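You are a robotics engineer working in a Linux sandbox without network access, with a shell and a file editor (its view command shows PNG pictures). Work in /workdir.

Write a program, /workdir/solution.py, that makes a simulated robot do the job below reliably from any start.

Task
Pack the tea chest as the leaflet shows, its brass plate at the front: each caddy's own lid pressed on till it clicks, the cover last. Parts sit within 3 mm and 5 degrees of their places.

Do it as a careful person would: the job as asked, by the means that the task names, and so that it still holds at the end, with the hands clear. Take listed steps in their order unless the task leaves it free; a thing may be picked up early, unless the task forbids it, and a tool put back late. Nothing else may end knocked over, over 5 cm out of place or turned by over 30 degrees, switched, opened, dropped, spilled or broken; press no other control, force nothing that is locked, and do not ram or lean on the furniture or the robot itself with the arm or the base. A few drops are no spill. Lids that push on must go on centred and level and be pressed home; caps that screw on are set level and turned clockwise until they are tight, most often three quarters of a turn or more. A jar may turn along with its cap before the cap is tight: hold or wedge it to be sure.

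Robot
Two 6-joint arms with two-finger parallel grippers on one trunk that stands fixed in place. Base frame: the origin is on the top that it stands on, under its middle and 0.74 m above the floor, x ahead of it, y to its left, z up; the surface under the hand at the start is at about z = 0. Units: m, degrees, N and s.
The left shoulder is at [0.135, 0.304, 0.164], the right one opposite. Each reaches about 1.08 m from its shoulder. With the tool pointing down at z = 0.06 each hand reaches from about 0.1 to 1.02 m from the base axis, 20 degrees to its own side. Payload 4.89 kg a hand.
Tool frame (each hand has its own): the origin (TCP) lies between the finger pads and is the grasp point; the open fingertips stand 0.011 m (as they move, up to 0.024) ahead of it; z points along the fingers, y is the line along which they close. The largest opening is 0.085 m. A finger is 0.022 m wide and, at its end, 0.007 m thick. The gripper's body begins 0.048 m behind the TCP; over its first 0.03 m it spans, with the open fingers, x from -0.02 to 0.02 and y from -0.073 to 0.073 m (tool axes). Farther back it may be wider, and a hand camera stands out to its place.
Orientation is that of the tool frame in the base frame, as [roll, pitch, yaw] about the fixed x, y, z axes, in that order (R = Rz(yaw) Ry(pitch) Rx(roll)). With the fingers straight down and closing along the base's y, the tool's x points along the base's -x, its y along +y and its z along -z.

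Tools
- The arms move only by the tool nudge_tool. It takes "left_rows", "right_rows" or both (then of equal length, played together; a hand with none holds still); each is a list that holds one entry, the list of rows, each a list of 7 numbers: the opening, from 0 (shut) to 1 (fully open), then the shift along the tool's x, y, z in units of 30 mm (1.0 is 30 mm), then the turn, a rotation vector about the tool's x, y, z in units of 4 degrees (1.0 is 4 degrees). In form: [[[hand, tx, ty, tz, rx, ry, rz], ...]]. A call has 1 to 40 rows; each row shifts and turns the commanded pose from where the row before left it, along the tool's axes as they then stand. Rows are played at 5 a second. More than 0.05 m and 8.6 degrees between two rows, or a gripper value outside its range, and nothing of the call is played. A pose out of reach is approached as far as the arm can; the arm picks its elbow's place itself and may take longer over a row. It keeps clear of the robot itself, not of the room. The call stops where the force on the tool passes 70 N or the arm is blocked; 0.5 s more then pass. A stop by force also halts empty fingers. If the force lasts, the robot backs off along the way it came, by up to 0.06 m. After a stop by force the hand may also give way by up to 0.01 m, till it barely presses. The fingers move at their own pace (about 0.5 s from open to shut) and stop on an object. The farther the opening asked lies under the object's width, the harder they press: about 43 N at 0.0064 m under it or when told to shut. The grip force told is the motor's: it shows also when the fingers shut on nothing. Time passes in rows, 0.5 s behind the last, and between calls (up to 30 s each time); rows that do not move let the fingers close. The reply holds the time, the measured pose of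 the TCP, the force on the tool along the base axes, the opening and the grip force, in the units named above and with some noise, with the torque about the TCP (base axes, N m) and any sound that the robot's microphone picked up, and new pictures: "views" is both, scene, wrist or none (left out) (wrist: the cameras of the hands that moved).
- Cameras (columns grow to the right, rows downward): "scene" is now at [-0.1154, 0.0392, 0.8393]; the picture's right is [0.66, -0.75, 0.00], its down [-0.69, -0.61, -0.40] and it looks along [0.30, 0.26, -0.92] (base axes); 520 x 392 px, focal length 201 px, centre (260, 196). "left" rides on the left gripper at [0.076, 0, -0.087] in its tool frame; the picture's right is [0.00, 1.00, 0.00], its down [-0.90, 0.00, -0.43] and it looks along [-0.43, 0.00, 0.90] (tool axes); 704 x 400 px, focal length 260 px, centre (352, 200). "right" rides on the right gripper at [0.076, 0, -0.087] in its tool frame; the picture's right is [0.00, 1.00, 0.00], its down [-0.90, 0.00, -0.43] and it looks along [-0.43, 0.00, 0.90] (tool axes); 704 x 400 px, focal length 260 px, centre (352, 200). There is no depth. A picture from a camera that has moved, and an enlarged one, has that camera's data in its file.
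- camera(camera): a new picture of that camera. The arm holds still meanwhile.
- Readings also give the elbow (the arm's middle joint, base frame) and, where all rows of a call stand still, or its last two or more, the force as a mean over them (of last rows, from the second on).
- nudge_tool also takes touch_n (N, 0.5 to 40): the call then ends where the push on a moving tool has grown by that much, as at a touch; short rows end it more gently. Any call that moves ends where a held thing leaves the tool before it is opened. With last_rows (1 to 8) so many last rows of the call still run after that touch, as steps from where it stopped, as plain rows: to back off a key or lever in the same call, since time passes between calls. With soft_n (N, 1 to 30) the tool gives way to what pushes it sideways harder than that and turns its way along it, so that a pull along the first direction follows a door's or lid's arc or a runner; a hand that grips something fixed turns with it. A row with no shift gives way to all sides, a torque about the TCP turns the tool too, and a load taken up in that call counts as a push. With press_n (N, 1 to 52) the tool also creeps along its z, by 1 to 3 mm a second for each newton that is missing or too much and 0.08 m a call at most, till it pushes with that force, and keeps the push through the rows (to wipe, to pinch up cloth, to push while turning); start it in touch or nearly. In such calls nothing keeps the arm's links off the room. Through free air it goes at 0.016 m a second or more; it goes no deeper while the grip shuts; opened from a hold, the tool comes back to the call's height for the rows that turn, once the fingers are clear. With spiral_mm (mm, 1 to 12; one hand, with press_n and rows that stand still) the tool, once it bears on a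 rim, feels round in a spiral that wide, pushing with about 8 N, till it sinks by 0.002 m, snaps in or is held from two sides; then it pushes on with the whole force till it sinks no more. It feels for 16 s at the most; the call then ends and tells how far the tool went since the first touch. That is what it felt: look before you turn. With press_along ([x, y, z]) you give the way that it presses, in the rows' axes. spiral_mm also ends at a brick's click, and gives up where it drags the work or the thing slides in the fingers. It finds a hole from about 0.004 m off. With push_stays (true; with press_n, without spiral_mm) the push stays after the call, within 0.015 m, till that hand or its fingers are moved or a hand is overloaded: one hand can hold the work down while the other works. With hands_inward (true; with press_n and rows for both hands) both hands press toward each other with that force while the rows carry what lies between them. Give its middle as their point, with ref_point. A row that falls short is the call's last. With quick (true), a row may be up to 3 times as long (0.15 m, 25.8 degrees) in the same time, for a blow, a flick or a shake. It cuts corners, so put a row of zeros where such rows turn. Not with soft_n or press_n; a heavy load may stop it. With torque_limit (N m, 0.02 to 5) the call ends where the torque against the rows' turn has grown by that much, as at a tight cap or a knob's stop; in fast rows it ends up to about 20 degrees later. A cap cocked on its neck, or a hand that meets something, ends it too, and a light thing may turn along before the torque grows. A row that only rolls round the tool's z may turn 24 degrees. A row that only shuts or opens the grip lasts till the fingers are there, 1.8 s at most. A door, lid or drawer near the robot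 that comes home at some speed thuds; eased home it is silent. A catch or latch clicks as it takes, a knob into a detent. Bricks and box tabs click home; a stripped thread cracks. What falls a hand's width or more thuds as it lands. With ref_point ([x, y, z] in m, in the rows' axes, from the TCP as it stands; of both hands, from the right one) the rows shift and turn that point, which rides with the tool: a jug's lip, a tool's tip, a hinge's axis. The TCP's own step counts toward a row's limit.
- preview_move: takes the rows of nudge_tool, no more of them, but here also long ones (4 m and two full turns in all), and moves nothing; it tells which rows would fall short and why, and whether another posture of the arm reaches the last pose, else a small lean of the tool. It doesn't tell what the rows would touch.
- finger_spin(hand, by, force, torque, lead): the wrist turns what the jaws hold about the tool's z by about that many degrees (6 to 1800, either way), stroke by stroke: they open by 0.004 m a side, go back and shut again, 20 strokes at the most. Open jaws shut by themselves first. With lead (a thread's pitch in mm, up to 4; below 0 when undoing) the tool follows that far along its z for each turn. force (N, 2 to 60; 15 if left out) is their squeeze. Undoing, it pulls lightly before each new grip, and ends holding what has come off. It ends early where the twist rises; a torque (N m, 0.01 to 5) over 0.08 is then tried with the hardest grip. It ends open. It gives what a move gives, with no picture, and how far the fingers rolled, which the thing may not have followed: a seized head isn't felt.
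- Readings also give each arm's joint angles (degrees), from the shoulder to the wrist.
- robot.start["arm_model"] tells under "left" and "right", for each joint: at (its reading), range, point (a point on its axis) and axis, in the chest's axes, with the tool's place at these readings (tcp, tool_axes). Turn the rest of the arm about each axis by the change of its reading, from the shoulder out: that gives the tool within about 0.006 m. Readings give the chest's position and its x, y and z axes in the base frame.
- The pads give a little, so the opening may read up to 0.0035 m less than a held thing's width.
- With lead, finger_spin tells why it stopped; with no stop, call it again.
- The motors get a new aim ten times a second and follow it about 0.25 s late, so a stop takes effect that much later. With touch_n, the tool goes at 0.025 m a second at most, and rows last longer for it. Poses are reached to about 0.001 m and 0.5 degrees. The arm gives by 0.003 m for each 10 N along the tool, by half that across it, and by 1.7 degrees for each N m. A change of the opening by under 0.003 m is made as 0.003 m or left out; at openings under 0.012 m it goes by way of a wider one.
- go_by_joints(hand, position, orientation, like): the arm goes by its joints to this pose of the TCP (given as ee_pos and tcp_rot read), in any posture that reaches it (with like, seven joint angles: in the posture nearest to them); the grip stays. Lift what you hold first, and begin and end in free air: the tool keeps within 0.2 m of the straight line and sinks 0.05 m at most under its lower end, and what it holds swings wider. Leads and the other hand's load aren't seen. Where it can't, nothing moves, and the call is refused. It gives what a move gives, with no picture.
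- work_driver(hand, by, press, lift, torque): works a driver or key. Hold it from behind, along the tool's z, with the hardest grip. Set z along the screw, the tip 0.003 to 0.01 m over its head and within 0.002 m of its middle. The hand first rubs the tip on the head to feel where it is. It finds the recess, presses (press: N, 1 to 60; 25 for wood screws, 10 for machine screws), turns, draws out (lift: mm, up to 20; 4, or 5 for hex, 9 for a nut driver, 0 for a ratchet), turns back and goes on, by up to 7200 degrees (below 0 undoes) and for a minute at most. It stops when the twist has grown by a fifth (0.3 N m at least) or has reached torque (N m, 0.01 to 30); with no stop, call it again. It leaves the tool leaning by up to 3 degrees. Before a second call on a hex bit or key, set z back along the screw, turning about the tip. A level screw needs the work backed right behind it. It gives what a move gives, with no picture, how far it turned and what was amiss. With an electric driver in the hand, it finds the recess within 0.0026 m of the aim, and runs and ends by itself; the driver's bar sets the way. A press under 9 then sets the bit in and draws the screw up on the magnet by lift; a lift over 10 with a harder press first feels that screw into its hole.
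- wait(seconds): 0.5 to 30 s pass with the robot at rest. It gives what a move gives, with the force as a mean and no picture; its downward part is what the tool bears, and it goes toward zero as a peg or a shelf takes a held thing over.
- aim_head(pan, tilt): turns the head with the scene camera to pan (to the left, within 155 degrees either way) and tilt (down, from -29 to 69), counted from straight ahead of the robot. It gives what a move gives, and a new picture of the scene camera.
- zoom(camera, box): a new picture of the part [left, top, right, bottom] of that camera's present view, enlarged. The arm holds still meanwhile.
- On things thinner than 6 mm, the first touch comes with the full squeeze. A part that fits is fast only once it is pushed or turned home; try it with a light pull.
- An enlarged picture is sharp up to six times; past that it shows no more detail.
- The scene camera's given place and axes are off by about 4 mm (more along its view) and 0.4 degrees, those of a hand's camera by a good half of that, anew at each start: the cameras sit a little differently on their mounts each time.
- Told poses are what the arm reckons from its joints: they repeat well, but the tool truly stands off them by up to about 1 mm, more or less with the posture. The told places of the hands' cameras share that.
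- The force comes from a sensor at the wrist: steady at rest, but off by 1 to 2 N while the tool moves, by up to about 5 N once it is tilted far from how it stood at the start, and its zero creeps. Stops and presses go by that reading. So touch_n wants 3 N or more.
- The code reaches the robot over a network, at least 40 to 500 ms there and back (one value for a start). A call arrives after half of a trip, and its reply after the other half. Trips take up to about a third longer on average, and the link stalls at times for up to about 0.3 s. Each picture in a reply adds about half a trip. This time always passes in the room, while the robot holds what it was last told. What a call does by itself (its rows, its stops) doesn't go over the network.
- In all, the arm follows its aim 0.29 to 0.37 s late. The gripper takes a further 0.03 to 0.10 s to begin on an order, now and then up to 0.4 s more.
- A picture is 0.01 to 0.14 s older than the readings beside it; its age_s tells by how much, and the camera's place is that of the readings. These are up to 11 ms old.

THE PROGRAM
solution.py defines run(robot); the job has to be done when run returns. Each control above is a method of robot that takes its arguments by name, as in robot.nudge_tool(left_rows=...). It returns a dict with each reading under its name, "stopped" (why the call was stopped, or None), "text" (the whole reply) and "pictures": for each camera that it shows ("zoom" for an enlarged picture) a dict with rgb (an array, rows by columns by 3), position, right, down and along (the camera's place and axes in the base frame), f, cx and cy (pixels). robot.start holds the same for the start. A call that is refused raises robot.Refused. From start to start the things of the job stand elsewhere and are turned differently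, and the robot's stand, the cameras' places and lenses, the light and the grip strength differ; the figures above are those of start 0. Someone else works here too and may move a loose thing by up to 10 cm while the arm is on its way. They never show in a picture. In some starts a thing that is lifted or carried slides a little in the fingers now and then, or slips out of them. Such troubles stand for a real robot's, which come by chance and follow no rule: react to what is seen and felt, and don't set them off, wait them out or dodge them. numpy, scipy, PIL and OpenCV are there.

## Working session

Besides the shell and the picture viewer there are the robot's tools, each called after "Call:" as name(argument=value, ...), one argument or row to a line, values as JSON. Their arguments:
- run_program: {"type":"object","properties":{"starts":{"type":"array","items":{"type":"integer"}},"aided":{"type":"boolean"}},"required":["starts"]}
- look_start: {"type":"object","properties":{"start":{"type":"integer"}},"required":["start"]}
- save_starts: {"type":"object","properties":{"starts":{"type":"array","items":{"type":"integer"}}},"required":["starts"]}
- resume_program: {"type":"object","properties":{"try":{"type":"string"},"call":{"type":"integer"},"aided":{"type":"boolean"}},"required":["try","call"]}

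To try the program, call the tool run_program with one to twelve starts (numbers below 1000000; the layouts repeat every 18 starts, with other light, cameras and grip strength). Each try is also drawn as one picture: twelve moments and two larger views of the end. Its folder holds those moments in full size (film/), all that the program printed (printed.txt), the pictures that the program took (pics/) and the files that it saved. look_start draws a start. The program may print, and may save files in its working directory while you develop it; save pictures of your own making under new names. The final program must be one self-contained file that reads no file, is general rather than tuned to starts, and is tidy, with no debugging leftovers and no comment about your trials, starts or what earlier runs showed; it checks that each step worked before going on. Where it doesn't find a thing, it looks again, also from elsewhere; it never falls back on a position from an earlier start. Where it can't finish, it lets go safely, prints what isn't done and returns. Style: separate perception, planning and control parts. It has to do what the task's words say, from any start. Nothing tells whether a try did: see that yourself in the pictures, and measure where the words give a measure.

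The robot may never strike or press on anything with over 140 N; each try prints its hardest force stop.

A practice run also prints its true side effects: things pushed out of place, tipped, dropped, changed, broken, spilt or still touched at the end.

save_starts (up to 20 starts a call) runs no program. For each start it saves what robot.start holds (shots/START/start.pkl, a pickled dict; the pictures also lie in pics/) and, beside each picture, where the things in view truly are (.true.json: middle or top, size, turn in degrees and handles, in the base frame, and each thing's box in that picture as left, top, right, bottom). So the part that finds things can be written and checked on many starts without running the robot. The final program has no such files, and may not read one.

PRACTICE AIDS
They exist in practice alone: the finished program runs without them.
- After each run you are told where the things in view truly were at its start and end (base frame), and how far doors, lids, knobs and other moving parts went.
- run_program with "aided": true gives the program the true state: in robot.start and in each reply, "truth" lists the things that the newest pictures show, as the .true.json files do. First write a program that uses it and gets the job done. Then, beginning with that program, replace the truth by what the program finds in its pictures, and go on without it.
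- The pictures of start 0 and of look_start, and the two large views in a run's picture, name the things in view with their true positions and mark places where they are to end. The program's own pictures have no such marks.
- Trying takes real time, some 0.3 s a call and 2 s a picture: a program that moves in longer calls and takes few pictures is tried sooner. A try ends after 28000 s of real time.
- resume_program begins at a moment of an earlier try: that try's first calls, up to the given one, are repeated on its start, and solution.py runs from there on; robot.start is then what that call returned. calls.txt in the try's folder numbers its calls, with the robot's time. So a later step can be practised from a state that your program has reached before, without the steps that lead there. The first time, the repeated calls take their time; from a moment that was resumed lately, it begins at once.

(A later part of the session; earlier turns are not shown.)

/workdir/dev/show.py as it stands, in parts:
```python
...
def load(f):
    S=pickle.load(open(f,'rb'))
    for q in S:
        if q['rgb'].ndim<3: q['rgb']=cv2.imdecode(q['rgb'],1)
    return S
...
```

```bash
cd /workdir; cut -c1-175 runs/021_start1/log.txt | sed -n '/examine green lid/,$p' | head -52; echo;  cut -c1-175 runs/021_start3/log.txt | sed -n '/examine green lid/,$p' | head -52 | tail -42
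```

```text
[333 432s] examine green lid
[336 436s]  picture#60 right (279.8,16.7,140.6 y-0.2 t0.1) f620
[336 436s]   fit#60 refit lid 0.96 (299.4,18.8,0.0 y-0.0 t0.0) moved[1.4 2.2 0. ] err[ 0.4 -0.2 -0.7] dyaw -38.0 TILT 0 green
[336 436s] plan green lid 
[340 446s]   -> left pick (299.4,18.8,23.7 y-0.0 t0.0) drop (314.9,444.7,82.2 y-44.8 t0.0) w 0.048
[340 446s] grasp green lid left  green caddy
[342 450s]  picture#61 left (301.1,19.7,105.7 y0.3 t0.1) f620
[342 450s]   fit#61 refit lid 0.91 (299.1,18.2,0.0 y-0.0 t0.0) moved[-0.3 -0.6  0. ] err[ 0.1 -0.8 -0.7] dyaw -38.0 TILT 0 green
[344 455s]       at (300.8,18.5,24.0 y0.3 t0.1) aim [299.1  18.2  23.7] F [ 0.1 -0.6  0.2] M [ 9.  0. -1.] 6
[345 457s]   gap 0.0477
[345 457s] bring_over green lid 
[349 461s]  picture#62 left (340.5,420.5,123.8 y-44.5 t0.2) f456
[349 461s]   fit#62 fit_held lid 0.84 (339.9,420.8,99.6 y-44.5 t0.2) moved[ 0.4 -0.8  0. ] err[ 0.8 -1.2 -0.2] dyaw -37.5 TILT 0 green
[349 461s]   fit#62 fit_held lid 0.86 (340.1,420.6,99.0 y-44.5 t1.8) moved[ 0.9 -1.2 -0.6] err[ 1.3 -1.6 -0.8] dyaw -37.5 TILT 0 green
[349 461s]   fit#62 refit caddy 0.94 (315.3,443.5,8.5 y0.2 t0.0) moved[ 0.5 -1.2 -0. ] err[ 0.3 -0.5  0.7] dyaw 0.2 TILT 0 green
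[349 461s] set_down  
[351 464s]       at (316.9,443.3,97.9 y-45.0 t0.2) aim [316.1 443.1  97.7] F [-0.3 -0.1 -0.2] M [ 1. -7. -1.]
[352 465s]       at (316.7,443.3,91.8 y-45.0 t0.2) aim [316.1 443.1  91.4] F [-0.1  0.2  0.2] M [-2. -1. -1.]
[353 466s]       at (316.7,443.3,90.9 y-45.0 t0.2) aim [316.1 443.1  89.7] F [-1.7 -0.6  4.2] M [ 5.  9. -1.]
[354 468s]       at (315.4,443.7,89.9 y-45.0 t0.2) aim [315.  443.1  89.7] F [-0.2 -0.1  0.3] M [-5. -3. -2.]
[355 469s]       at (315.6,443.4,83.9 y-45.0 t0.2) aim [315.  443.1  83.7] F [-0.  -0.3  0.2] M [ 4. -7. -1.] 5
[356 470s]       at (315.9,443.5,83.5 y-45.0 t0.2) aim [315.  443.1  81.9] F [-0.9 -1.3  4.7] M [ 8. -4. -1.]
[359 474s]   => set_down 0.8
[359 474s] press_home green lid
[363 478s]    stopped stopped in row 1 (left hand): the force on the tool changed by as much as was asked; the commanded pose now li heard snap gap 0.0 0.0851
[363 478s]       at (316.1,443.6,98.4 y-45.0 t0.2) aim [315.3 443.5  94.7] F [ 0.  -0.1  1.1] M [ 5. -3. -1.] 4
[364 480s]       at (316.7,444.0,98.2 y-45.0 t0.1) aim [316.1 443.6  98.4] F [-2.9 -1.9 13.4] M [0. 4. 0.] 15 [0.0034906514152237326, 1.22514845490862e-16, 0.9999939076577905]
[365 482s]       at (317.0,444.3,98.1 y-45.0 t0.2) aim [316.7 444.   98.2] F [-3.2 -2.4 23.7] M [2. 7. 0.] 25 [0.0034906514152237326, 1.22514845490862e-16, 0.9999939076577905]
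[366 484s]       at (317.6,444.8,97.9 y-45.0 t0.3) aim [317.  444.3  98.1] F [-3.8 -3.  33.4] M [-3.  9.  0.] 35 [0.0034906514152237326, 1.22514845490862e-16, 0.99999390765779
[367 486s]       at (318.2,445.2,97.8 y-45.0 t0.4) aim [317.6 444.8  97.9] F [-4.7 -3.7 44.2] M [-3. 14.  0.] 45 [0.0034906514152237326, 1.22514845490862e-16, 0.99999390765779
[368 488s]       at (318.4,445.4,97.7 y-45.0 t0.6) aim [318.2 445.2  97.8] F [-3.9 -3.3 51.1] M [-3. 13.  0.] 52 [0.0034906514152237326, 1.22514845490862e-16, 0.99999390765779
[369 489s]       at (316.1,444.0,131.3 y-45.0 t0.1) aim [318.4 445.4 150. ] F [-0.6 -0.4  0.3] M [ 3. -4. -2.]
[369 489s] SETBACK press_home it did not go home
[369 489s] SETBACK install it did not go home
[370 490s] install green lid
[370 490s] examine green lid
[373 492s]  picture#63 left (300.3,452.6,200.2 y-30.0 t0.0) f620
[373 492s]   fit#63 refit lid 0.69 (317.5,446.2,58.5 y-44.8 t0.0) moved[2.2 2.7 0. ] err[ 0.5  0.2 -1.3] dyaw -36.8 TILT 0 green
[376 496s]  picture#64 left (300.3,435.0,200.4 y30.1 t0.1) f620
[376 496s]   fit#64 refit lid 0.88 (317.4,446.6,58.5 y-44.8 t0.0) moved[2.1 3.1 0. ] err[ 0.4  0.6 -1.3] dyaw -36.8 TILT 0 green
[376 496s] plan green lid 
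[377 496s]   -> left pick (317.4,446.6,82.2 y45.2 t0.0) drop (315.3,443.5,82.2 y-44.8 t0.0) w 0.048
[377 496s] grasp green lid left  green caddy
[379 498s]  picture#65 left (316.8,446.6,112.6 y45.3 t0.1) f620
[379 498s]   fit#65 refit lid 0.90 (317.6,446.7,58.5 y-44.8 t0.0) moved[0.2 0.1 0. ] err[ 0.6  0.7 -1.3] dyaw -36.8 TILT 0 green
[381 501s]       at (317.1,446.8,82.2 y45.2 t0.1) aim [317.6 446.7  82.2] F [-0.4 -0.1  0.1] M [ 2. -7. -1.] 6
[382 503s]   gap 0.0477
[382 503s] bring_over green lid 
[386 508s]  picture#66 left (340.9,419.6,124.0 y-44.8 t0.6) f451
[386 508s]   fit#66 fit_held lid 0.72 (341.3,419.3,100.1 y-134.8 t0.6) moved[ 0.  -0.3 -0. ] err[ 1.3 -0.8 -1.7] dyaw -38.8 TILT 7 green
[386 508s]   fit#66 fit_held lid 0.83 (340.9,419.6,100.1 y-134.8 t3.7) moved[-0.1 -0.3  0. ] err[ 1.2 -0.8 -1.7] dyaw -38.8 TILT 7 green
[386 508s]   fit#66 refit caddy 0.32 (314.3,446.3,8.5 y0.2 t0.0) moved[-1.1  2.8  0. ] err[34.3  6.3  0.7] dyaw 9.2 TILT 0 blue

[299 366s] bring_over green lid 
[303 370s]  picture#50 left (341.1,18.5,123.4 y-44.8 t0.2) f457
[303 370s]   fit#50 fit_held lid 0.84 (341.8,19.0,98.9 y-89.8 t0.2) moved[0.6 0.5 0. ] err[0.7 0.  0.2] dyaw -16.8 TILT 0 green
[303 370s]   fit#50 fit_held lid 0.91 (342.0,18.9,98.1 y-89.8 t1.6) moved[ 0.9  0.2 -0.8] err[ 1.1 -0.2 -0.6] dyaw -16.8 TILT 0 green
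[303 370s]   fit#50 refit caddy 0.92 (317.2,42.7,7.9 y0.0 t0.0) moved[ 0.3 -0.6 -0. ] err[1.2 0.7 0.2] dyaw 0.0 TILT 0 green
[303 370s] set_down  
[305 372s]       at (316.9,42.3,97.1 y-45.3 t0.2) aim [316.6  42.2  97.4] F [-0.3 -0.1 -0.5] M [ 3. -4.  1.]
[306 374s]       at (317.0,42.4,90.7 y-45.3 t0.2) aim [316.6  42.2  91.1] F [-0.4 -0.1 -0.6] M [ 1. -9.  3.]
[307 375s]       at (317.0,42.3,89.8 y-45.3 t0.2) aim [316.6  42.2  89.4] F [-0.3 -0.2 -0.9] M [-1. -4.  1.]
[308 376s]       at (317.0,42.3,83.9 y-45.3 t0.2) aim [316.6  42.2  83.4] F [-0.1 -0.1  1.3] M [ 0. -1.  2.] 5
[309 378s]       at (317.1,42.2,83.8 y-45.3 t0.2) aim [316.6  42.2  81.9] F [-0.6  0.4  5.2] M [5. 0. 1.]
[312 380s]   => set_down 1.4
[312 380s] press_home green lid
[316 384s]    stopped stopped in row 1 (left hand): the force on the tool changed by as much as was asked; the commanded pose now li heard snap gap 0.0 0.0851
[316 384s]       at (317.6,42.6,97.8 y-44.8 t0.2) aim [317.2  42.7  94.2] F [-0.2  0.   1.6] M [-3. -5.  3.] 4
[317 386s]       at (318.0,42.1,97.6 y-44.8 t0.1) aim [317.6  42.6  97.8] F [-1.9  1.8 13.8] M [10.  3.  2.] 15 [2.168404344971009e-19, 0.003490651415223638, 0.999993907657790
[318 388s]       at (318.4,42.1,97.5 y-44.8 t0.2) aim [318.   42.1  97.6] F [-2.4  1.6 23.4] M [6. 7. 2.] 25 [2.168404344971009e-19, 0.003490651415223638, 0.9999939076577905]
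[319 390s]       at (318.8,41.8,97.5 y-44.8 t0.2) aim [318.4  42.1  97.5] F [-4.2  2.1 33.9] M [13. 12.  2.] 35 [2.168404344971009e-19, 0.003490651415223638, 0.999993907657790
[320 392s]       at (319.1,41.4,97.4 y-44.8 t0.3) aim [318.8  41.8  97.5] F [-3.7  3.1 43.6] M [17. 15.  2.] 45 [2.168404344971009e-19, 0.003490651415223638, 0.999993907657790
[321 394s]       at (319.7,40.9,97.4 y-44.8 t0.3) aim [319.1  41.4  97.4] F [-4.6  4.1 50.8] M [17. 15.  2.] 52 [2.168404344971009e-19, 0.003490651415223638, 0.999993907657790
[322 395s]       at (317.2,43.1,129.2 y-44.8 t0.2) aim [319.7  40.9 150. ] F [-0.6  0.3 -0.6] M [1. 0. 0.]
[322 395s] SETBACK press_home it did not go home
[322 395s] SETBACK install it did not go home
[323 396s] install green lid
[323 396s] examine green lid
[326 398s]  picture#51 left (300.6,42.2,198.9 y-0.1 t0.1) f620
[326 398s]   fit#51 refit lid 0.89 (320.0,41.7,57.9 y-90.0 t0.0) moved[ 2.8 -1.   0. ] err[ 1.   0.7 -1.8] dyaw -16.0 TILT 0 green
[326 398s] plan green lid 
[327 398s]   -> left pick (320.0,41.7,81.7 y45.0 t0.0) drop (317.2,42.7,81.7 y-45.0 t0.0) w 0.048
[327 398s] grasp green lid left  green caddy
[329 401s]  picture#52 left (320.4,41.5,111.9 y44.7 t0.2) f620
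[329 401s]   fit#52 refit lid 0.90 (320.0,42.2,57.9 y-90.0 t0.0) moved[0.1 0.5 0. ] err[ 1.   1.2 -1.8] dyaw -16.0 TILT 0 green
[331 404s]       at (319.4,41.4,81.4 y45.2 t0.2) aim [320.   42.2  81.7] F [-0.2 -0.2  0.1] M [ 4. -1.  2.] 6
[332 406s]   gap 0.0481
[332 406s] bring_over green lid 
[336 410s]  picture#53 left (342.6,18.7,124.3 y-44.7 t0.6) f452
[336 410s]   fit#53 fit_held lid 0.81 (343.7,19.3,100.4 y-179.7 t0.6) moved[0.5 0.8 0. ] err[ 1.7 -0.8 -1.3] dyaw -15.7 TILT 1 green
[336 410s]   fit#53 fit_held lid 0.90 (342.9,20.2,101.3 y-179.7 t1.4) moved[-0.4  1.8  0.9] err[ 0.8  0.2 -0.5] dyaw -15.7 TILT 1 green
[336 410s]   fit#53 refit caddy 0.44 (317.4,41.4,7.9 y0.0 t0.0) moved[ 0.2 -1.3 -0. ] err[52.4  9.4  0.2] dyaw 4.0 TILT 0 blue
[336 410s] search  
[342 424s]  picture#54 right (287.7,-14.7,361.4 y-0.3 t0.2) f428
[342 424s] SETBACK bring_over the chest was not where it had been
```

View /workdir/runs/021_start10/film.png

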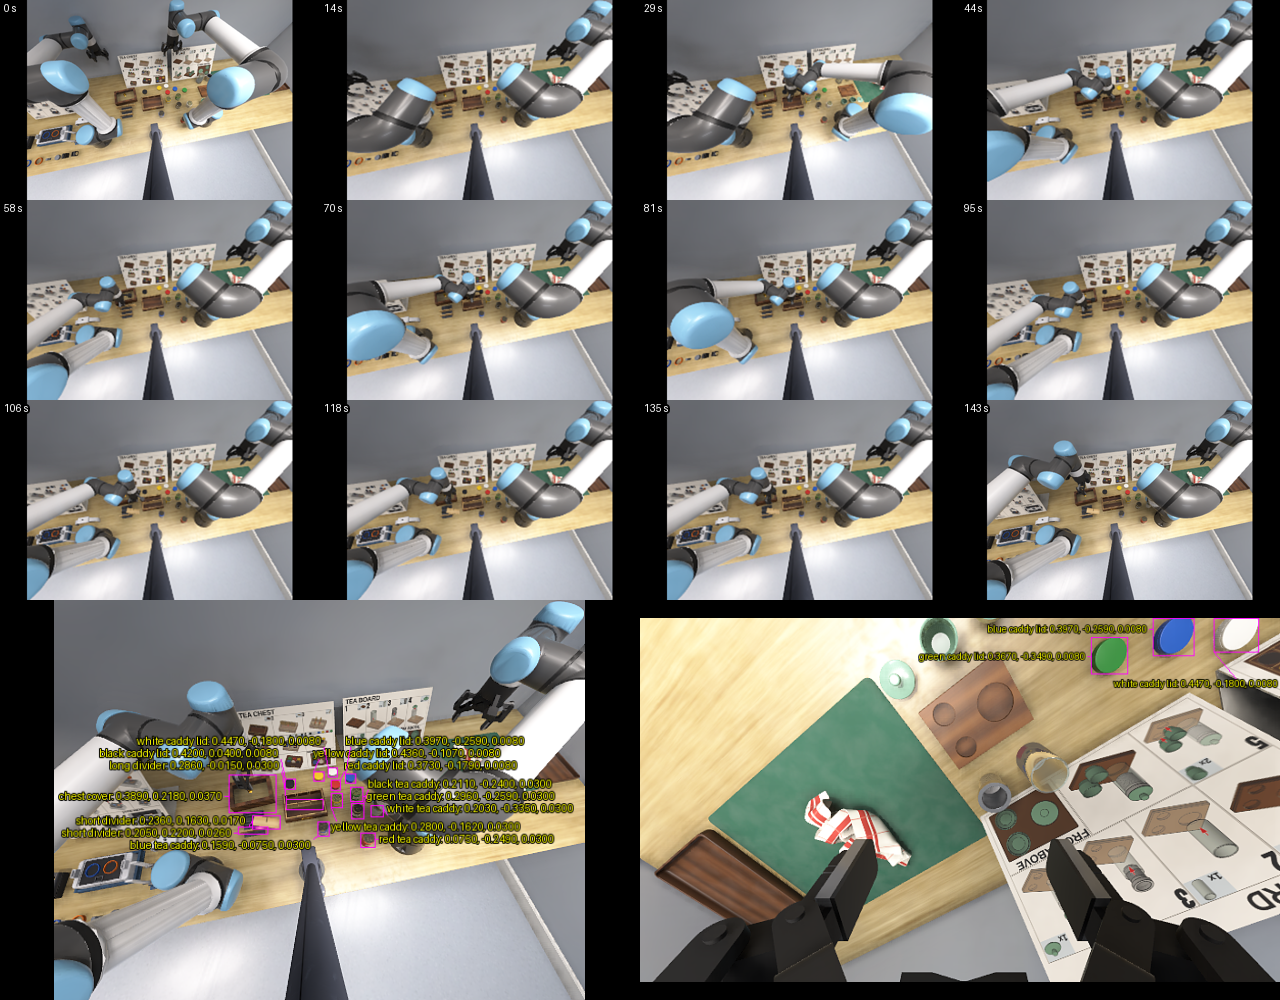

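```bash
cd /workdir; cut -c1-165 runs/021_start0/log.txt | sed -n '/examine cover/,$p' | grep -v preview | head -44; echo; cut -c1-165 runs/021_start0/log.txt | grep -B8 "near the other" | head -14; echo;  cut -c1-165 runs/021_start2/log.txt | sed -n '/check_seated cover/,$p' | head -40
```

```text
[614 1022s] examine cover
[620 1038s]  picture#93 left (323.8,667.0,169.5 y-0.0 t0.3) f516
[620 1038s]   fit#93 refit cover 0.85 (339.0,667.5,0.0 y-5.9 t0.0) moved[-2.6 -0.1 -0. ] err[ 0.  -0.5 -0.8] dyaw 0.1 TILT 0 chest
[620 1038s] plan cover 
[621 1038s]   -> left pick (346.6,664.7,83.0 y-20.9 t20.0) drop (246.8,382.9,116.9 y-14.9 t20.0) w 0.022
[621 1038s] grasp cover left  chest
[623 1042s]  picture#94 left (346.1,664.5,112.1 y-20.8 t20.1) f346
[623 1042s]   fit#94 refit cover 0.86 (338.9,667.6,0.0 y-5.9 t0.0) moved[-0.1  0.1  0. ] err[-0.1 -0.4 -0.8] dyaw 0.1 TILT 0 chest
[625 1047s]       at (346.2,664.7,82.9 y-20.8 t20.1) aim [346.5 664.7  83. ] F [-0.7  0.9 -0.6] M [-11.  -5.   5.] 6
[626 1048s]   gap 0.0219
[626 1048s] bring_over cover 
[630 1053s]  picture#95 left (280.5,373.4,182.5 y-15.1 t19.9) f294
[630 1053s]   fit#95 fit_held cover 0.61 (272.5,374.6,99.5 y-1.6 t0.6) moved[-0.6 -0.5  0.2] err[ 0.5 -1.   0.8] dyaw 0.4 TILT 1 chest
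[630 1053s]   fit#95 fit_held cover 0.82 (272.4,375.6,97.8 y-1.7 t0.8) moved[-0.9  0.7 -1.6] err[ 0.2  0.1 -1. ] dyaw 0.3 TILT 1 chest
[630 1053s]   fit#95 refit chest 0.70 (237.4,384.8,-0.0 y-0.0 t0.0) moved[-1.5 -0.2  0.2] 
[630 1053s] set_down  
[632 1058s]       at (245.0,382.1,131.7 y-13.5 t20.4) aim [246.2 381.8 131.6] F [-0.3  0.7 -2.8] M [-7. -7.  5.]
[633 1059s]       at (245.6,382.1,126.5 y-13.5 t20.5) aim [246.2 381.8 125.3] F [0.4 1.8 0.8] M [-33.  11.   1.]
[634 1061s]       at (245.5,382.7,126.5 y-13.5 t20.5) aim [246.2 382.9 125.3] F [-0.7 -1.3  3.5] M [-22.   3.   7.]
[635 1063s]       at (246.0,382.2,126.5 y-13.6 t20.6) aim [247.3 381.8 125.3] F [-1.6  2.7  3.6] M [-30.   9.   6.]
[636 1064s]       at (246.7,382.5,126.5 y-13.5 t20.6) aim [247.3 382.9 125.3] F [-2.3 -0.4  4. ] M [-23.  10.   5.]
[637 1066s]       at (245.1,382.1,126.5 y-13.4 t20.4) aim [245.1 381.8 125.3] F [1.4 1.3 2.4] M [-6.  7. 13.]
[638 1068s]       at (245.5,381.1,126.6 y-13.5 t20.5) aim [246.2 380.7 125.3] F [-1.6  2.2  3.2] M [-19.   3.   2.]
[639 1069s]       at (245.4,382.8,126.6 y-13.4 t20.5) aim [245.1 382.9 125.3] F [-0.  -1.6  3.2] M [-15.  -2.   7.]
[640 1071s]       at (246.3,381.4,126.5 y-13.5 t20.6) aim [247.3 380.7 125.3] F [-1.3  2.5  3.4] M [-19.   9.  -4.]
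[641 1073s]       at (246.1,383.4,126.5 y-13.4 t20.5) aim [246.2 384.  125.3] F [ 0.2 -1.8  2.6] M [-8.  0.  8.]
[642 1074s]       at (246.4,383.7,126.4 y-13.4 t20.6) aim [247.3 384.  125.3] F [-2.3 -1.1  3.3] M [ 0.  4. -5.]
[643 1076s]       at (247.2,383.6,126.5 y-13.5 t20.6) aim [248.4 382.9 125.3] F [-3.   0.6  3.7] M [-9.  4.  2.]
[644 1078s]       at (247.7,383.1,126.5 y-13.5 t20.6) aim [248.4 381.8 125.3] F [-2.   1.9  3.2] M [-13.  17.   2.]
[645 1080s]       at (245.3,381.6,126.5 y-13.5 t20.4) aim [245.1 380.7 125.3] F [1.5 1.4 3. ] M [-21.   0.   0.]
[646 1081s]       at (244.4,384.4,126.3 y-13.5 t20.5) aim [245.1 384.  125.3] F [ 0.3 -0.7  0.9] M [-11.   0.   2.]
[647 1083s]       at (247.8,384.3,126.6 y-13.6 t20.5) aim [248.4 384.  125.3] F [-1.8  0.7  0.7] M [-14.   1.  -1.]
[648 1085s]       at (247.7,381.5,126.4 y-13.5 t20.5) aim [248.4 380.7 125.3] F [-0.   1.  -0.4] M [-14.   1.  13.]
[649 1086s]       at (244.3,382.7,126.2 y-13.6 t20.4) aim [244.  382.9 125.3] F [ 1.9 -0.1  2.2] M [-7.  5.  8.]
[650 1088s]       at (243.1,382.1,126.2 y-13.6 t20.4) aim [244.  381.8 125.3] F [ 1.1  0.9 -0. ] M [-11.  10.  -3.]
[651 1090s]       at (245.2,380.1,126.4 y-13.5 t20.5) aim [246.2 379.6 125.3] F [-0.8  0.4 -0.2] M [ 1.  5. -1.]
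[652 1091s]       at (246.4,379.8,126.2 y-13.5 t20.5) aim [247.3 379.6 125.3] F [-1.5  0.   0.1] M [-4. -4. -1.]
[653 1093s]       at (243.4,384.7,126.3 y-13.4 t20.4) aim [244.  384.  125.3] F [ 0.5 -0.3 -0.1] M [-10.   2.   5.]
[654 1095s]       at (243.4,381.6,126.3 y-13.5 t20.5) aim [244.  380.7 125.3] F [ 0.3  1.  -0.2] M [ 2. -9.  5.]
[655 1096s]       at (244.5,380.0,126.2 y-13.5 t20.5) aim [245.1 379.6 125.3] F [-0.8  0.8 -0.1] M [-2.  1.  0.]
[656 1098s]       at (247.5,379.9,126.5 y-13.5 t20.5) aim [248.4 379.6 125.3] F [-1.1  0.3 -0.1] M [-9. -1.  2.]
[657 1100s]       at (243.4,380.4,126.5 y-13.5 t20.4) aim [244.  379.6 125.3] F [ 0.5  0.2 -0.7] M [1. 1. 1.]
[657 1100s] SETBACK set_down it caught on a rim
[657 1100s] SETBACK install it caught on a rim

[484 833s]       at (209.7,443.2,108.6 y135.4 t1.8) aim [209.3 443.5  94.1] F [-0.3 -0.2  1.5] M [ 3. -5.  0.] 4
[485 836s]       at (210.0,443.4,97.8 y135.4 t1.6) aim [209.7 443.2 108.6] F [-0.5 -1.5  6.9] M [-10. -16.   0.] 15 [0.03141075907812829, -1.214306433183765e-16, 0.9
[486 838s]       at (210.2,443.6,96.9 y135.4 t1.9) aim [210.  443.4  97.8] F [-0.4 -3.7 22.5] M [-11. -10.   1.] 25 [0.03141075907812829, -1.214306433183765e-16, 0.9
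[487 840s]    stopped None heard snap gap 0.0108 0.0
[487 840s]       at (210.4,444.1,96.3 y135.4 t1.7) aim [210.2 443.6  96.9] F [-2.  -5.3 33. ] M [-32. -28.   0.] 35 [0.03141075907812829, -1.214306433183765e-16, 0.9
[488 842s]       at (209.8,443.4,130.7 y135.4 t2.0) aim [210.4 444.1 150. ] F [-0.7 -0.5  1. ] M [  6. -13.  -3.]
[488 842s] check_seated blue lid
[488 842s] offset_from_seat blue lid
[490 844s]    stopped stopped in row 4 (left hand): the arm was blocked (arm near the other arm); the commanded pose is now the meas heard None gap 0.0108 0.0852
[490 844s] SETBACK offset_from_seat the right arm stopped: stopped in row 4 (left hand): the arm was blocked (arm near the other arm); the commanded pose is now the 
[490 844s] SETBACK check_seated the right arm stopped: stopped in row 4 (left hand): the arm was blocked (arm near the other arm); the commanded pose is now the meas
[490 844s] SETBACK install the right arm stopped: stopped in row 4 (left hand): the arm was blocked (arm near the other arm); the commanded pose is now the measured 

[687 985s] check_seated cover
[687 985s] offset_from_seat cover
[690 990s]  picture#105 left (285.8,367.7,155.1 y89.7 t0.1) f430
[690 990s]   fit#105 refit chest 0.52 (285.3,385.5,-0.4 y0.3 t0.0) moved[-0.4  0.4 -0.3] 
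[693 995s]  picture#106 left (301.1,393.7,154.6 y29.9 t14.7) f379
[693 995s]   fit#106 refit chest 0.45 (285.5,384.8,0.1 y0.3 t0.0) moved[-0.2 -0.3  0.3] 
[696 998s]  picture#107 left (300.5,376.5,154.5 y-30.0 t14.8) f378
[696 998s]   fit#107 refit chest 0.40 (285.3,384.6,0.3 y0.3 t0.0) moved[-0.5 -0.4  0.5] 
[696 998s]   => offset_from_seat None
[696 998s] SETBACK check_seated it was not seen in its seat
[696 998s] SETBACK install it was not seen in its seat
[696 998s] install cover
[696 998s] examine cover
[698 1004s]    stopped stopped in row 4 (left hand): the arm was blocked (upper arm on something outside); the commanded pose is now  heard None gap 0.0851 0.0851
[698 1004s] SETBACK examine the left arm stopped: stopped in row 4 (left hand): the arm was blocked (upper arm on something outside); the commanded pose is now the m
[698 1004s] SETBACK install the left arm stopped: stopped in row 4 (left hand): the arm was blocked (upper arm on something outside); the commanded pose is now the m
[699 1006s]       at (255.2,637.4,359.4 y50.3 t0.5) aim [255.4 637.3 359.3] F [-0.9 -0.1  0.9] M [  5. -15.   4.]
[699 1006s] install cover
[699 1006s] examine cover
[700 1007s]    stopped stopped in row 2 (left hand): the arm was blocked (upper arm on something outside); the commanded pose is now  heard None gap 0.0851 0.0851
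[700 1007s] SETBACK examine the left arm stopped: stopped in row 2 (left hand): the arm was blocked (upper arm on something outside); the commanded pose is now the m
[700 1007s] SETBACK install the left arm stopped: stopped in row 2 (left hand): the arm was blocked (upper arm on something outside); the commanded pose is now the m
[701 1008s]       at (251.0,640.5,359.5 y51.3 t0.6) aim [251.  640.6 359.5] F [-0.8 -0.5  0.6] M [  7. -14.   3.]
[701 1008s] install cover
[701 1008s] examine cover
[702 1009s]    stopped stopped in row 2 (left hand): the arm was blocked; the commanded pose is now the measured one heard None gap 0.0851 0.0851
[702 1009s] SETBACK examine the left arm stopped: stopped in row 2 (left hand): the arm was blocked; the commanded pose is now the measured one
[702 1009s] SETBACK install the left arm stopped: stopped in row 2 (left hand): the arm was blocked; the commanded pose is now the measured one
[703 1010s]       at (248.2,642.4,359.9 y51.9 t0.6) aim [248.3 642.3 359.8] F [-0.6 -0.1  0.7] M [ 3. -9.  2.]
[703 1010s] install cover
[703 1010s] examine cover
[704 1011s]    stopped stopped in row 2 (left hand): the arm was blocked (upper arm on something outside); the commanded pose is now  heard None gap 0.0851 0.0851
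[704 1011s] SETBACK examine the left arm stopped: stopped in row 2 (left hand): the arm was blocked (upper arm on something outside); the commanded pose is now the m
[704 1011s] SETBACK install the left arm stopped: stopped in row 2 (left hand): the arm was blocked (upper arm on something outside); the commanded pose is now the m
[705 1013s]       at (245.5,644.4,360.0 y52.7 t0.6) aim [245.5 644.5 359.9] F [-0.6 -0.5  0.5] M [  8. -11.   3.]
[705 1013s] install cover
[705 1013s] examine cover
[706 1014s]    stopped stopped in row 2 (left hand): the arm was blocked (upper arm on something outside); the commanded pose is now  heard None gap 0.0851 0.0851
[706 1014s] SETBACK examine the left arm stopped: stopped in row 2 (left hand): the arm was blocked (upper arm on something outside); the commanded pose is now the m
[706 1014s] SETBACK install the left arm stopped: stopped in row 2 (left hand): the arm was blocked (upper arm on something outside); the commanded pose is now the m
```

```bash
cd /workdir; cut -c1-165 runs/021_start7/log.txt | grep -B10 -m1 "fell short"; echo; cut -c1-165 runs/021_start8/log.txt | sed -n '/examine black caddy/,/examine green lid/p' | grep -v "  at "; cut -c1-165 runs/021_start8/log.txt | sed -n '/examine red lid/,/examine yellow lid/p'| head -36;  cut -c1-165 runs/021_start9/log.txt | sed -n '/examine yellow lid/,/bring_over/p'
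```

```text
[548 706s]   => offset_from_seat 1.2
[548 706s] install green lid
[548 706s] check_seated green lid
[548 706s] offset_from_seat green lid
[551 707s]  picture#82 right (276.0,418.5,155.4 y60.1 t0.1) f362
[551 707s]   fit#82 refit chest 0.94 (285.5,433.4,0.5 y0.1 t0.0) moved[0.  0.1 0.1] 
[551 707s]   fit#82 refit lid 0.84 (315.6,493.0,58.5 y-44.9 t0.0) moved[ 0.1  0.2 -0. ] err[-0.4 -0.  -0.2] dyaw 1.1 TILT 0 green
[551 707s]   => offset_from_seat 1.9
[551 707s] centre green lid
[551 707s] plan green lid 
[552 708s] SETBACK plan the right arm stopped: it fell short

[264 409s] examine black caddy
[267 412s]  picture#44 left (232.5,-235.4,164.8 y0.1 t0.1) f620
[267 412s]   fit#44 refit caddy 0.92 (246.7,-236.6,0.0 y-0.0 t0.0) moved[-3.5 -0.8  0. ] err[-1.3  1.4  0.3] dyaw 8.0 TILT 0 black
[267 412s] read_label  black caddy
[267 412s]   label True err[-1.3  1.4  0.2] dyaw -0.2 TILT 0 black
[267 412s] plan black caddy 
[268 412s]   -> left pick (246.7,-236.6,73.8 y36.8 t0.0) drop (306.7,-22.2,81.7 y44.9 t0.0) w 0.043
[268 412s] grasp black caddy left  chest
[270 416s]  picture#45 left (246.8,-236.5,105.5 y36.6 t0.1) f620
[270 416s]   fit#45 refit caddy 0.93 (246.5,-236.5,0.0 y-8.2 t0.0) moved[-0.2  0.1  0. ] err[-1.5  1.5  0.2] dyaw -0.2 TILT 0 black
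[273 422s]   gap 0.0428
[273 422s] bring_over black caddy 
[277 427s]  picture#46 left (331.6,2.6,174.2 y44.9 t0.1) f397
[277 427s]   fit#46 fit_held caddy 0.88 (330.5,3.5,100.2 y-0.1 t0.1) moved[-1.   0.8  0. ] err[-1.4  0.5  0.5] dyaw -0.1 TILT 0 black
[277 427s]   fit#46 fit_held caddy 0.89 (330.7,3.7,100.1 y-0.1 t0.2) moved[-0.9  0.9 -0.1] err[-1.3  0.6  0.4] dyaw -0.1 TILT 0 black
[277 427s]   fit#46 refit chest 0.94 (335.6,35.2,0.2 y-0.1 t0.0) moved[-0.2 -0.5  0.2] 
[277 427s] set_down  
[287 444s]   => set_down -0.1
[287 444s] check_seated black caddy
[287 444s] offset_from_seat black caddy
[290 446s]  picture#47 left (320.5,26.7,155.7 y29.9 t0.2) f397
[290 446s]   fit#47 refit chest 0.87 (335.8,35.5,-0.0 y-0.1 t0.0) moved[ 0.2  0.3 -0.3] 
[290 446s]   fit#47 refit caddy 0.87 (306.5,-22.6,8.0 y-0.1 t0.0) moved[-0.2 -0.2 -0. ] err[-1.5  0.4  0.2] dyaw -0.1 TILT 0 black
[290 446s]   => offset_from_seat 0.2
[290 446s] install green lid
[290 446s] examine green lid
[323 496s] examine red lid
[326 499s]  picture#52 left (392.4,-115.9,140.3 y0.3 t0.3) f620
[326 499s]   fit#52 refit lid 0.95 (405.9,-117.4,0.0 y-0.0 t0.0) moved[-3.4 -1.4  0. ] err[-1.1  1.6 -0.7] dyaw 1.0 TILT 0 red
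[326 499s] plan red lid 
[327 499s]   -> left pick (405.9,-117.4,23.7 y-45.0 t0.0) drop (364.3,35.7,81.8 y44.8 t0.0) w 0.048
[327 499s] grasp red lid left  red caddy
[329 503s]  picture#53 left (405.8,-117.3,104.1 y-45.0 t0.2) f620
[329 503s]   fit#53 refit lid 0.93 (405.7,-117.3,0.0 y-0.0 t0.0) moved[-0.2  0.   0. ] err[-1.3  1.7 -0.7] dyaw 1.0 TILT 0 red
[331 509s]       at (405.9,-116.4,23.4 y-45.0 t0.2) aim [ 405.7 -117.3   23.7] F [1.6 0.3 0.5] M [-7. 22.  2.] 6
[332 511s]   gap 0.0472
[332 511s] bring_over red lid 
[336 516s]  picture#54 left (389.9,60.8,123.1 y44.7 t0.4) f447
[336 516s]   fit#54 fit_held lid 0.52 (390.1,61.1,99.6 y89.7 t0.4) moved[-0.3 -0.3 -0. ] err[-0.9 -0.9  3.9] dyaw 0.7 TILT 1 red
[336 516s]   fit#54 fit_held lid 0.68 (388.3,60.0,100.3 y89.6 t4.3) moved[-1.7 -1.   0.6] err[-2.3 -1.6  4.5] dyaw 0.6 TILT 1 red
[336 516s]   fit#54 refit caddy 0.93 (364.0,35.7,8.0 y-0.2 t0.0) moved[-0.3 -0.  -0. ] err[-2.   0.7  0.3] dyaw 0.8 TILT 0 red
[336 516s] set_down  
[338 520s]       at (364.4,35.4,96.9 y44.7 t4.5) aim [364.3  35.4  95.9] F [ 1.5 -0.2  3.6] M [ 2. 27.  3.]
[339 522s]       at (365.3,35.5,93.7 y44.8 t4.7) aim [364.3  35.4  89.6] F [ 1.7  1.9 11.6] M [-11.   7.   4.]
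[340 524s]       at (365.7,36.3,93.6 y44.7 t4.8) aim [364.3  36.5  89.6] F [ 1.8  0.6 10.3] M [-20.   2.   2.]
[341 525s]       at (366.2,35.8,93.5 y44.7 t4.6) aim [365.4  35.4  89.6] F [ 0.1  0.6 10.9] M [-6. 14.  1.]
[342 527s]       at (365.1,35.3,93.2 y44.8 t4.9) aim [363.2  35.4  89.6] F [ 4.   0.  10.3] M [-12.  -1.   8.]
[343 528s]       at (366.1,35.8,93.2 y44.6 t4.6) aim [365.4  36.5  89.6] F [ 0.5  0.3 11. ] M [-24.   6.   0.]
[344 530s]       at (365.8,34.5,93.0 y44.7 t4.7) aim [364.3  34.3  89.6] F [ 1.8  3.2 11.3] M [-22.  25.   2.]
[345 532s]       at (365.0,36.0,92.9 y44.8 t4.8) aim [363.2  36.5  89.6] F [ 3.9 -0.2 10.1] M [-27.   0.   4.]
[346 533s]       at (365.1,36.5,92.9 y44.6 t4.6) aim [364.3  37.6  89.6] F [ 1.7 -2.9 10. ] M [-28.   2.  -1.]
[347 535s]       at (365.9,34.5,93.0 y44.7 t4.6) aim [365.4  34.3  89.6] F [-0.2  2.9 11.6] M [-8. 28. -1.]
[348 536s]       at (365.8,36.5,92.8 y44.6 t4.5) aim [365.4  37.6  89.6] F [ 0.3 -2.6  9.9] M [-25.   8.  -3.]
[349 538s]       at (364.7,34.3,93.1 y44.7 t4.8) aim [363.2  34.3  89.6] F [ 3.2  1.9 11.3] M [-2. 16.  4.]
[350 540s]       at (364.7,36.3,92.7 y44.7 t4.8) aim [363.2  37.6  89.6] F [ 4.9 -1.8  8.8] M [-16.   8.   6.]
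[351 541s]       at (366.6,36.3,92.6 y44.7 t4.4) aim [366.5  36.5  89.6] F [-1.7 -1.4 10.7] M [-8. 22. -2.]
[352 543s]       at (366.6,35.4,92.6 y44.7 t4.6) aim [366.5  35.4  89.6] F [-1.2  0.7  8.4] M [12. 21. -1.]
[353 544s]       at (364.4,35.8,92.4 y44.8 t4.9) aim [362.1  36.5  89.6] F [ 5.  -1.5  6.6] M [-12.  -2.   6.]
[354 546s]       at (364.3,35.9,92.1 y44.8 t4.8) aim [362.1  36.5  87.9] F [ 4.7 -1.4 10.6] M [-21.   0.   7.]
[355 548s]       at (364.7,35.9,91.6 y44.7 t4.7) aim [363.2  36.5  87.9] F [ 2.5 -1.6 11.4] M [-20.   9.   1.]
[356 549s]       at (363.9,35.4,91.7 y44.7 t4.9) aim [362.1  35.4  87.9] F [4.3 0.4 9.8] M [-11.   9.   5.]
[357 551s]       at (364.2,35.0,91.7 y44.7 t4.6) aim [363.2  35.4  87.9] F [ 0.8  1.3 10.9] M [-5. 24.  2.]
[384 495s] examine yellow lid
[387 498s]  picture#61 left (430.2,361.4,141.6 y-0.0 t0.1) f620
[387 498s]   fit#61 refit lid 0.93 (449.5,362.9,0.0 y-0.0 t0.0) moved[1.4 1.3 0. ] err[ 0.5 -1.1 -0.7] dyaw 6.0 TILT 0 yellow
[387 498s] plan yellow lid 
[388 498s]   -> left pick (449.5,362.9,23.7 y-0.0 t0.0) drop (367.6,378.2,81.8 y-44.9 t0.0) w 0.048
[388 498s] grasp yellow lid left  yellow caddy
[390 500s]  picture#62 left (449.1,362.6,104.8 y0.0 t0.1) f620
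[390 500s]   fit#62 refit lid 0.94 (449.4,362.9,0.0 y-0.0 t0.0) moved[-0.1 -0.   0. ] err[ 0.4 -1.1 -0.7] dyaw 6.0 TILT 0 yellow
[392 506s]    stopped stopped in row 2 (left hand): the force on the tool changed by as much as was asked; the commanded pose now li heard None gap 0.0644 0.0853
[392 506s]       at (449.9,363.2,25.9 y0.0 t0.1) aim [449.4 362.9  23.7] F [ 0.1 -0.1  2.2] M [  0. -13.  -3.] 6
[392 506s] SETBACK grasp the left arm stopped: stopped in row 2 (left hand): the force on the tool changed by as much as was asked; the commanded pose now lies on th
[392 506s] SETBACK install the left arm stopped: stopped in row 2 (left hand): the force on the tool changed by as much as was asked; the commanded pose now lies on 
[393 508s]       at (449.0,363.3,150.4 y-0.0 t0.1) aim [449.9 363.2 150. ] F [-0.6 -0.3  0.2] M [ 2. -1. -1.]
[393 508s] install yellow lid
[393 508s] examine yellow lid
[396 509s]  picture#63 left (433.0,362.8,141.2 y-0.0 t0.1) f620
[396 509s]   fit#63 refit lid 0.94 (449.6,362.9,0.0 y-0.0 t0.0) moved[0.2 0.  0. ] err[ 0.6 -1.1 -0.7] dyaw 6.0 TILT 0 yellow
[396 509s] plan yellow lid 
[397 509s]   -> left pick (449.6,362.9,23.7 y-0.0 t0.0) drop (367.6,378.2,81.8 y-44.9 t0.0) w 0.048
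[397 509s] grasp yellow lid left  yellow caddy
[399 511s]  picture#64 left (450.0,363.4,104.4 y0.0 t0.3) f620
[399 511s]   fit#64 refit lid 0.97 (449.3,363.0,0.0 y-0.0 t0.0) moved[-0.3  0.1  0. ] err[ 0.3 -1.  -0.7] dyaw 6.0 TILT 0 yellow
[401 517s]    stopped stopped in row 2 (left hand): the force on the tool changed by as much as was asked; the commanded pose now li heard None gap 0.0644 0.0853
[401 517s]       at (449.9,362.9,25.5 y0.0 t0.4) aim [449.3 363.   23.7] F [0.  0.6 1.4] M [-10.  -1.   2.] 6
[401 517s] SETBACK grasp the left arm stopped: stopped in row 2 (left hand): the force on the tool changed by as much as was asked; the commanded pose now lies on th
[401 517s] SETBACK install the left arm stopped: stopped in row 2 (left hand): the force on the tool changed by as much as was asked; the commanded pose now lies on 
[402 519s]       at (449.7,364.0,150.2 y0.0 t0.3) aim [449.9 362.9 150. ] F [-1.  -0.4  0.4] M [  1. -12.  -1.]
[402 519s] install yellow lid
[402 519s] examine yellow lid
[405 520s]  picture#65 left (431.3,363.1,141.2 y0.0 t0.2) f620
[405 520s]   fit#65 refit lid 0.92 (449.5,363.0,0.0 y-0.0 t0.0) moved[ 0.1 -0.   0. ] err[ 0.5 -1.  -0.7] dyaw 6.0 TILT 0 yellow
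[405 520s] plan yellow lid 
[406 520s]   -> left pick (449.5,363.0,23.7 y-0.0 t0.0) drop (367.6,378.2,81.8 y-44.9 t0.0) w 0.048
[406 520s] grasp yellow lid left  yellow caddy
[408 522s]  picture#66 left (449.9,362.7,104.6 y0.0 t0.2) f620
[408 522s]   fit#66 refit lid 0.96 (449.5,362.7,0.0 y-0.0 t0.0) moved[ 0.1 -0.3  0. ] err[ 0.5 -1.3 -0.7] dyaw 6.0 TILT 0 yellow
[410 528s]       at (449.6,362.7,23.7 y0.0 t0.2) aim [449.5 362.7  23.7] F [-0.7  0.1  0.6] M [ -3. -11.   1.] 6
[411 529s]   gap 0.0475
[411 529s] bring_over yellow lid 
```

```bash
cd /workdir; cut -c1-150 runs/021_start1/log.txt | sed -n '1,/examine long/p' | grep -v "fit#" | tail -32; cut -c1-150 runs/021_start1/log.txt | sed -n '/examine blue caddy/,/grasp blue/p' | grep -v "SETBACK install\|\] install" | head -40; python3 - <<'E'
import pickle,numpy as np
np.set_printoptions(precision=3,suppress=True)
L=pickle.load(open('/workdir/runs/021_start9/log.pkl','rb'))
print({n:p[:2,3] for n,(k,p) in L[61]['things'].items() if 'lid' in n})
E
cut -c1-150 runs/021_start8/log.txt | sed -n '/examine black lid/,/install green lid/p' | tail -22
```

```text
[0 0s] search 
[4 7s]  picture#0 left (199.8,200.2,360.0 y-0.0 t0.1) f428
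[7 10s]  picture#1 left (339.7,200.2,359.8 y0.0 t0.1) f428
[11 18s]  picture#2 right (200.5,-199.5,359.6 y-0.3 t0.1) f428
[14 21s]  picture#3 right (341.0,-200.2,359.2 y0.2 t0.1) f428
[18 28s]  picture#4 left (200.4,620.2,360.2 y0.0 t0.1) f428
[21 31s]  picture#5 left (339.6,620.0,360.7 y0.0 t0.0) f428
[24 34s]  picture#6 left (303.9,384.5,155.3 y-0.0 t15.1) f560
[27 38s]  picture#7 left (277.7,368.8,154.7 y60.0 t0.1) f362
[30 43s]  picture#8 left (278.2,399.6,155.5 y-60.1 t0.3) f363
[33 47s]  picture#9 left (237.9,384.6,150.9 y-0.1 t14.9) f620
[36 53s]  picture#10 left (368.7,375.5,150.8 y149.9 t0.2) f620
[36 53s] search 
[39 59s]  picture#11 left (238.2,384.6,151.1 y0.1 t15.0) f620
[42 65s]  picture#12 left (368.6,376.0,150.9 y150.2 t0.1) f620
[42 65s] search 
[45 71s]  picture#13 left (237.8,385.3,150.8 y-0.1 t15.1) f620
[48 74s]  picture#14 left (229.2,619.4,158.0 y-0.2 t0.1) f620
[48 74s] install long divider
[48 74s] examine long divider
[222 300s] examine blue caddy
[228 315s]  picture#39 right (268.6,384.6,154.5 y-0.0 t0.2) f574
[231 318s]  picture#40 right (277.9,369.6,154.6 y60.0 t0.1) f361
[234 322s]  picture#41 right (278.4,399.1,154.5 y-60.1 t0.1) f360
[234 322s]   fit#41 mount_error_from chest 0.80 (285.8,385.5,-3.5 y0.2 t0.0) moved[-1.1  0.7 -4. ] 
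[234 322s]   fit#41 mount_error_from chest 0.88 (285.9,384.5,-3.1 y0.2 t0.0) moved[-1.  -0.3 -3.7] 
[234 322s]   fit#41 mount_error_from chest 0.80 (286.6,386.2,-3.6 y0.2 t0.0) moved[-0.4  1.4 -4.1] 
[237 325s]  picture#42 right (180.0,346.5,163.9 y-0.1 t14.8) f620
[237 325s]   fit#42 refit caddy 0.89 (162.2,347.3,0.0 y-0.0 t0.0) moved[0.8 0.9 0. ] err[0.2 0.3 0.3] dyaw -6.0 TILT 0 blue
[237 325s] SETBACK examine that was the white caddy
[237 325s] examine blue caddy
[240 328s]  picture#43 right (182.2,35.5,164.3 y0.1 t0.2) f620
[240 328s]   fit#43 refit caddy 0.87 (201.9,36.0,0.0 y-0.0 t0.0) moved[2.5 0.  0. ] err[-0.1 -0.   0.3] dyaw 29.0 TILT 0 white
[240 328s] SETBACK examine that was the white caddy
[240 328s] examine blue caddy
[243 331s]  picture#44 right (180.4,347.3,163.8 y-0.0 t15.0) f620
[243 331s]   fit#44 refit caddy 0.89 (162.1,347.3,0.0 y-0.0 t0.0) moved[-0.1 -0.   0. ] err[0.1 0.3 0.3] dyaw -6.0 TILT 0 blue
[243 331s] SETBACK examine that was the white caddy
[243 331s] examine blue caddy
[246 333s]  picture#45 right (184.6,35.9,163.8 y-0.2 t0.2) f620
[246 333s]   fit#45 refit caddy 0.86 (202.0,36.0,0.0 y-0.0 t0.0) moved[0.2 0.  0. ] err[ 0.  -0.   0.3] dyaw 29.0 TILT 0 white
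[246 333s] SETBACK examine that was the white caddy
[246 333s] examine blue caddy
[249 336s]  picture#46 right (179.1,347.1,163.6 y0.1 t15.0) f620
[249 336s]   fit#46 refit caddy 0.90 (162.4,347.4,0.0 y-0.0 t0.0) moved[0.3 0.1 0. ] err[0.4 0.4 0.3] dyaw -6.0 TILT 0 blue
[249 336s] read_label  blue caddy
[249 336s]   label False err[0.4 0.4 0.3] dyaw -6.0 TILT 0 blue
[250 336s]    preview r (row 5: the arm would meet the other arm; short by 0.001 m and 7.0 deg
[253 339s]  picture#47 right (171.3,331.8,164.0 y-60.0 t14.9) f620
[253 339s]   fit#47 refit caddy 0.87 (162.1,347.2,0.0 y-0.0 t0.0) moved[-0.3 -0.2  0. ] err[0.1 0.2 0.3] dyaw -6.0 TILT 0 blue
[253 339s] read_label  blue caddy
[253 339s]   label False err[0.1 0.2 0.3] dyaw -6.0 TILT 0 blue
[256 344s]  picture#48 right (162.0,295.2,155.3 y90.3 t14.9) f620
[256 344s]   fit#48 refit caddy 0.89 (161.9,348.2,0.0 y-0.0 t0.0) moved[-0.3  1.   0. ] err[-0.1  1.2  0.3] dyaw -6.0 TILT 0 blue
[256 344s] read_label  blue caddy
[256 344s]   label True err[-0.1  1.2  0.3] dyaw -0.5 TILT 0 blue
[256 344s] plan blue caddy 
[257 344s]    preview r (row 10: the arm would meet the other arm; short by 0.018 m and 0.0 de
[258 344s]    preview r (row 12: the arm would meet the other arm; short by 0.021 m and 0.0 de
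[259 344s]   -> right pick (164.7,345.8,75.3 y140.5 t10.0) drop (260.2,440.4,83.9 y135.2 t10.0) w 0.043
{'green lid': array([0.368, 0.495]), 'red lid': array([0.368, 0.436]), 'yellow lid': array([0.448, 0.362]), 'blue lid': array([0.43 , 0.187]), 'white lid': array([0.51 , 0.239]), 'black lid': array([ 0.53 , -0.162])}
[547 837s]   fit#72 refit chest 0.86 (336.1,35.1,-0.3 y-0.2 t0.0) moved[ 0.2 -0.2 -0.3] 
[547 837s]   fit#72 refit lid 0.82 (304.8,-23.9,57.7 y44.8 t0.0) moved[-2.  -1.1 -0. ] err[-2.2  1.1 -1. ] dyaw 69.8 TILT 0 black
[547 837s]   => offset_from_seat 2.4
[547 837s] centre black lid
[547 837s] plan black lid 
[548 837s]   -> left pick (304.8,-23.9,81.5 y44.8 t0.0) drop (306.9,-22.8,81.5 y44.8 t0.0) w 0.048
[548 837s] grasp black lid left  chest
[550 840s]  picture#73 left (304.7,-24.1,111.7 y44.8 t0.1) f620
[550 840s]   fit#73 refit lid 0.93 (305.2,-24.0,57.7 y44.8 t0.0) moved[ 0.4 -0.1 -0. ] err[-1.8  1.  -1. ] dyaw 69.8 TILT 0 black
[552 844s]       at (304.8,-24.2,80.6 y44.8 t0.1) aim [305.2 -24.   81.5] F [0.9 0.  2. ] M [-2. 12.  2.] 6
[553 846s]   gap 0.0476
[554 847s] set_down 
[556 850s]       at (307.1,-23.4,85.9 y44.8 t0.1) aim [306.6 -23.1  86.1] F [ 0.8 -0.2 -0.6] M [ 1. 13.  0.]
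[557 852s]       at (307.0,-23.3,81.5 y44.8 t0.1) aim [306.6 -23.1  82.1] F [0.8 0.  0.4] M [-4. 10.  1.] 5
[558 854s]       at (307.2,-23.6,81.3 y44.8 t0.0) aim [306.6 -23.1  79.5] F [0.5 0.3 5.3] M [ 7. 19.  1.]
[561 858s]   => set_down 0.2
[561 858s] offset_from_seat black lid
[564 860s]  picture#74 left (320.5,26.1,154.7 y30.1 t0.2) f396
[564 860s]   fit#74 refit chest 0.88 (336.3,35.1,0.1 y-0.2 t0.0) moved[0.2 0.  0.3] 
[564 860s]   fit#74 refit lid 0.83 (306.5,-22.6,58.1 y44.8 t0.0) moved[-0.6  0.2  0. ] err[-1.5  0.4 -0.7] dyaw 69.8 TILT 0 black
[564 860s]   => offset_from_seat 0.6
[564 860s] install green lid
```

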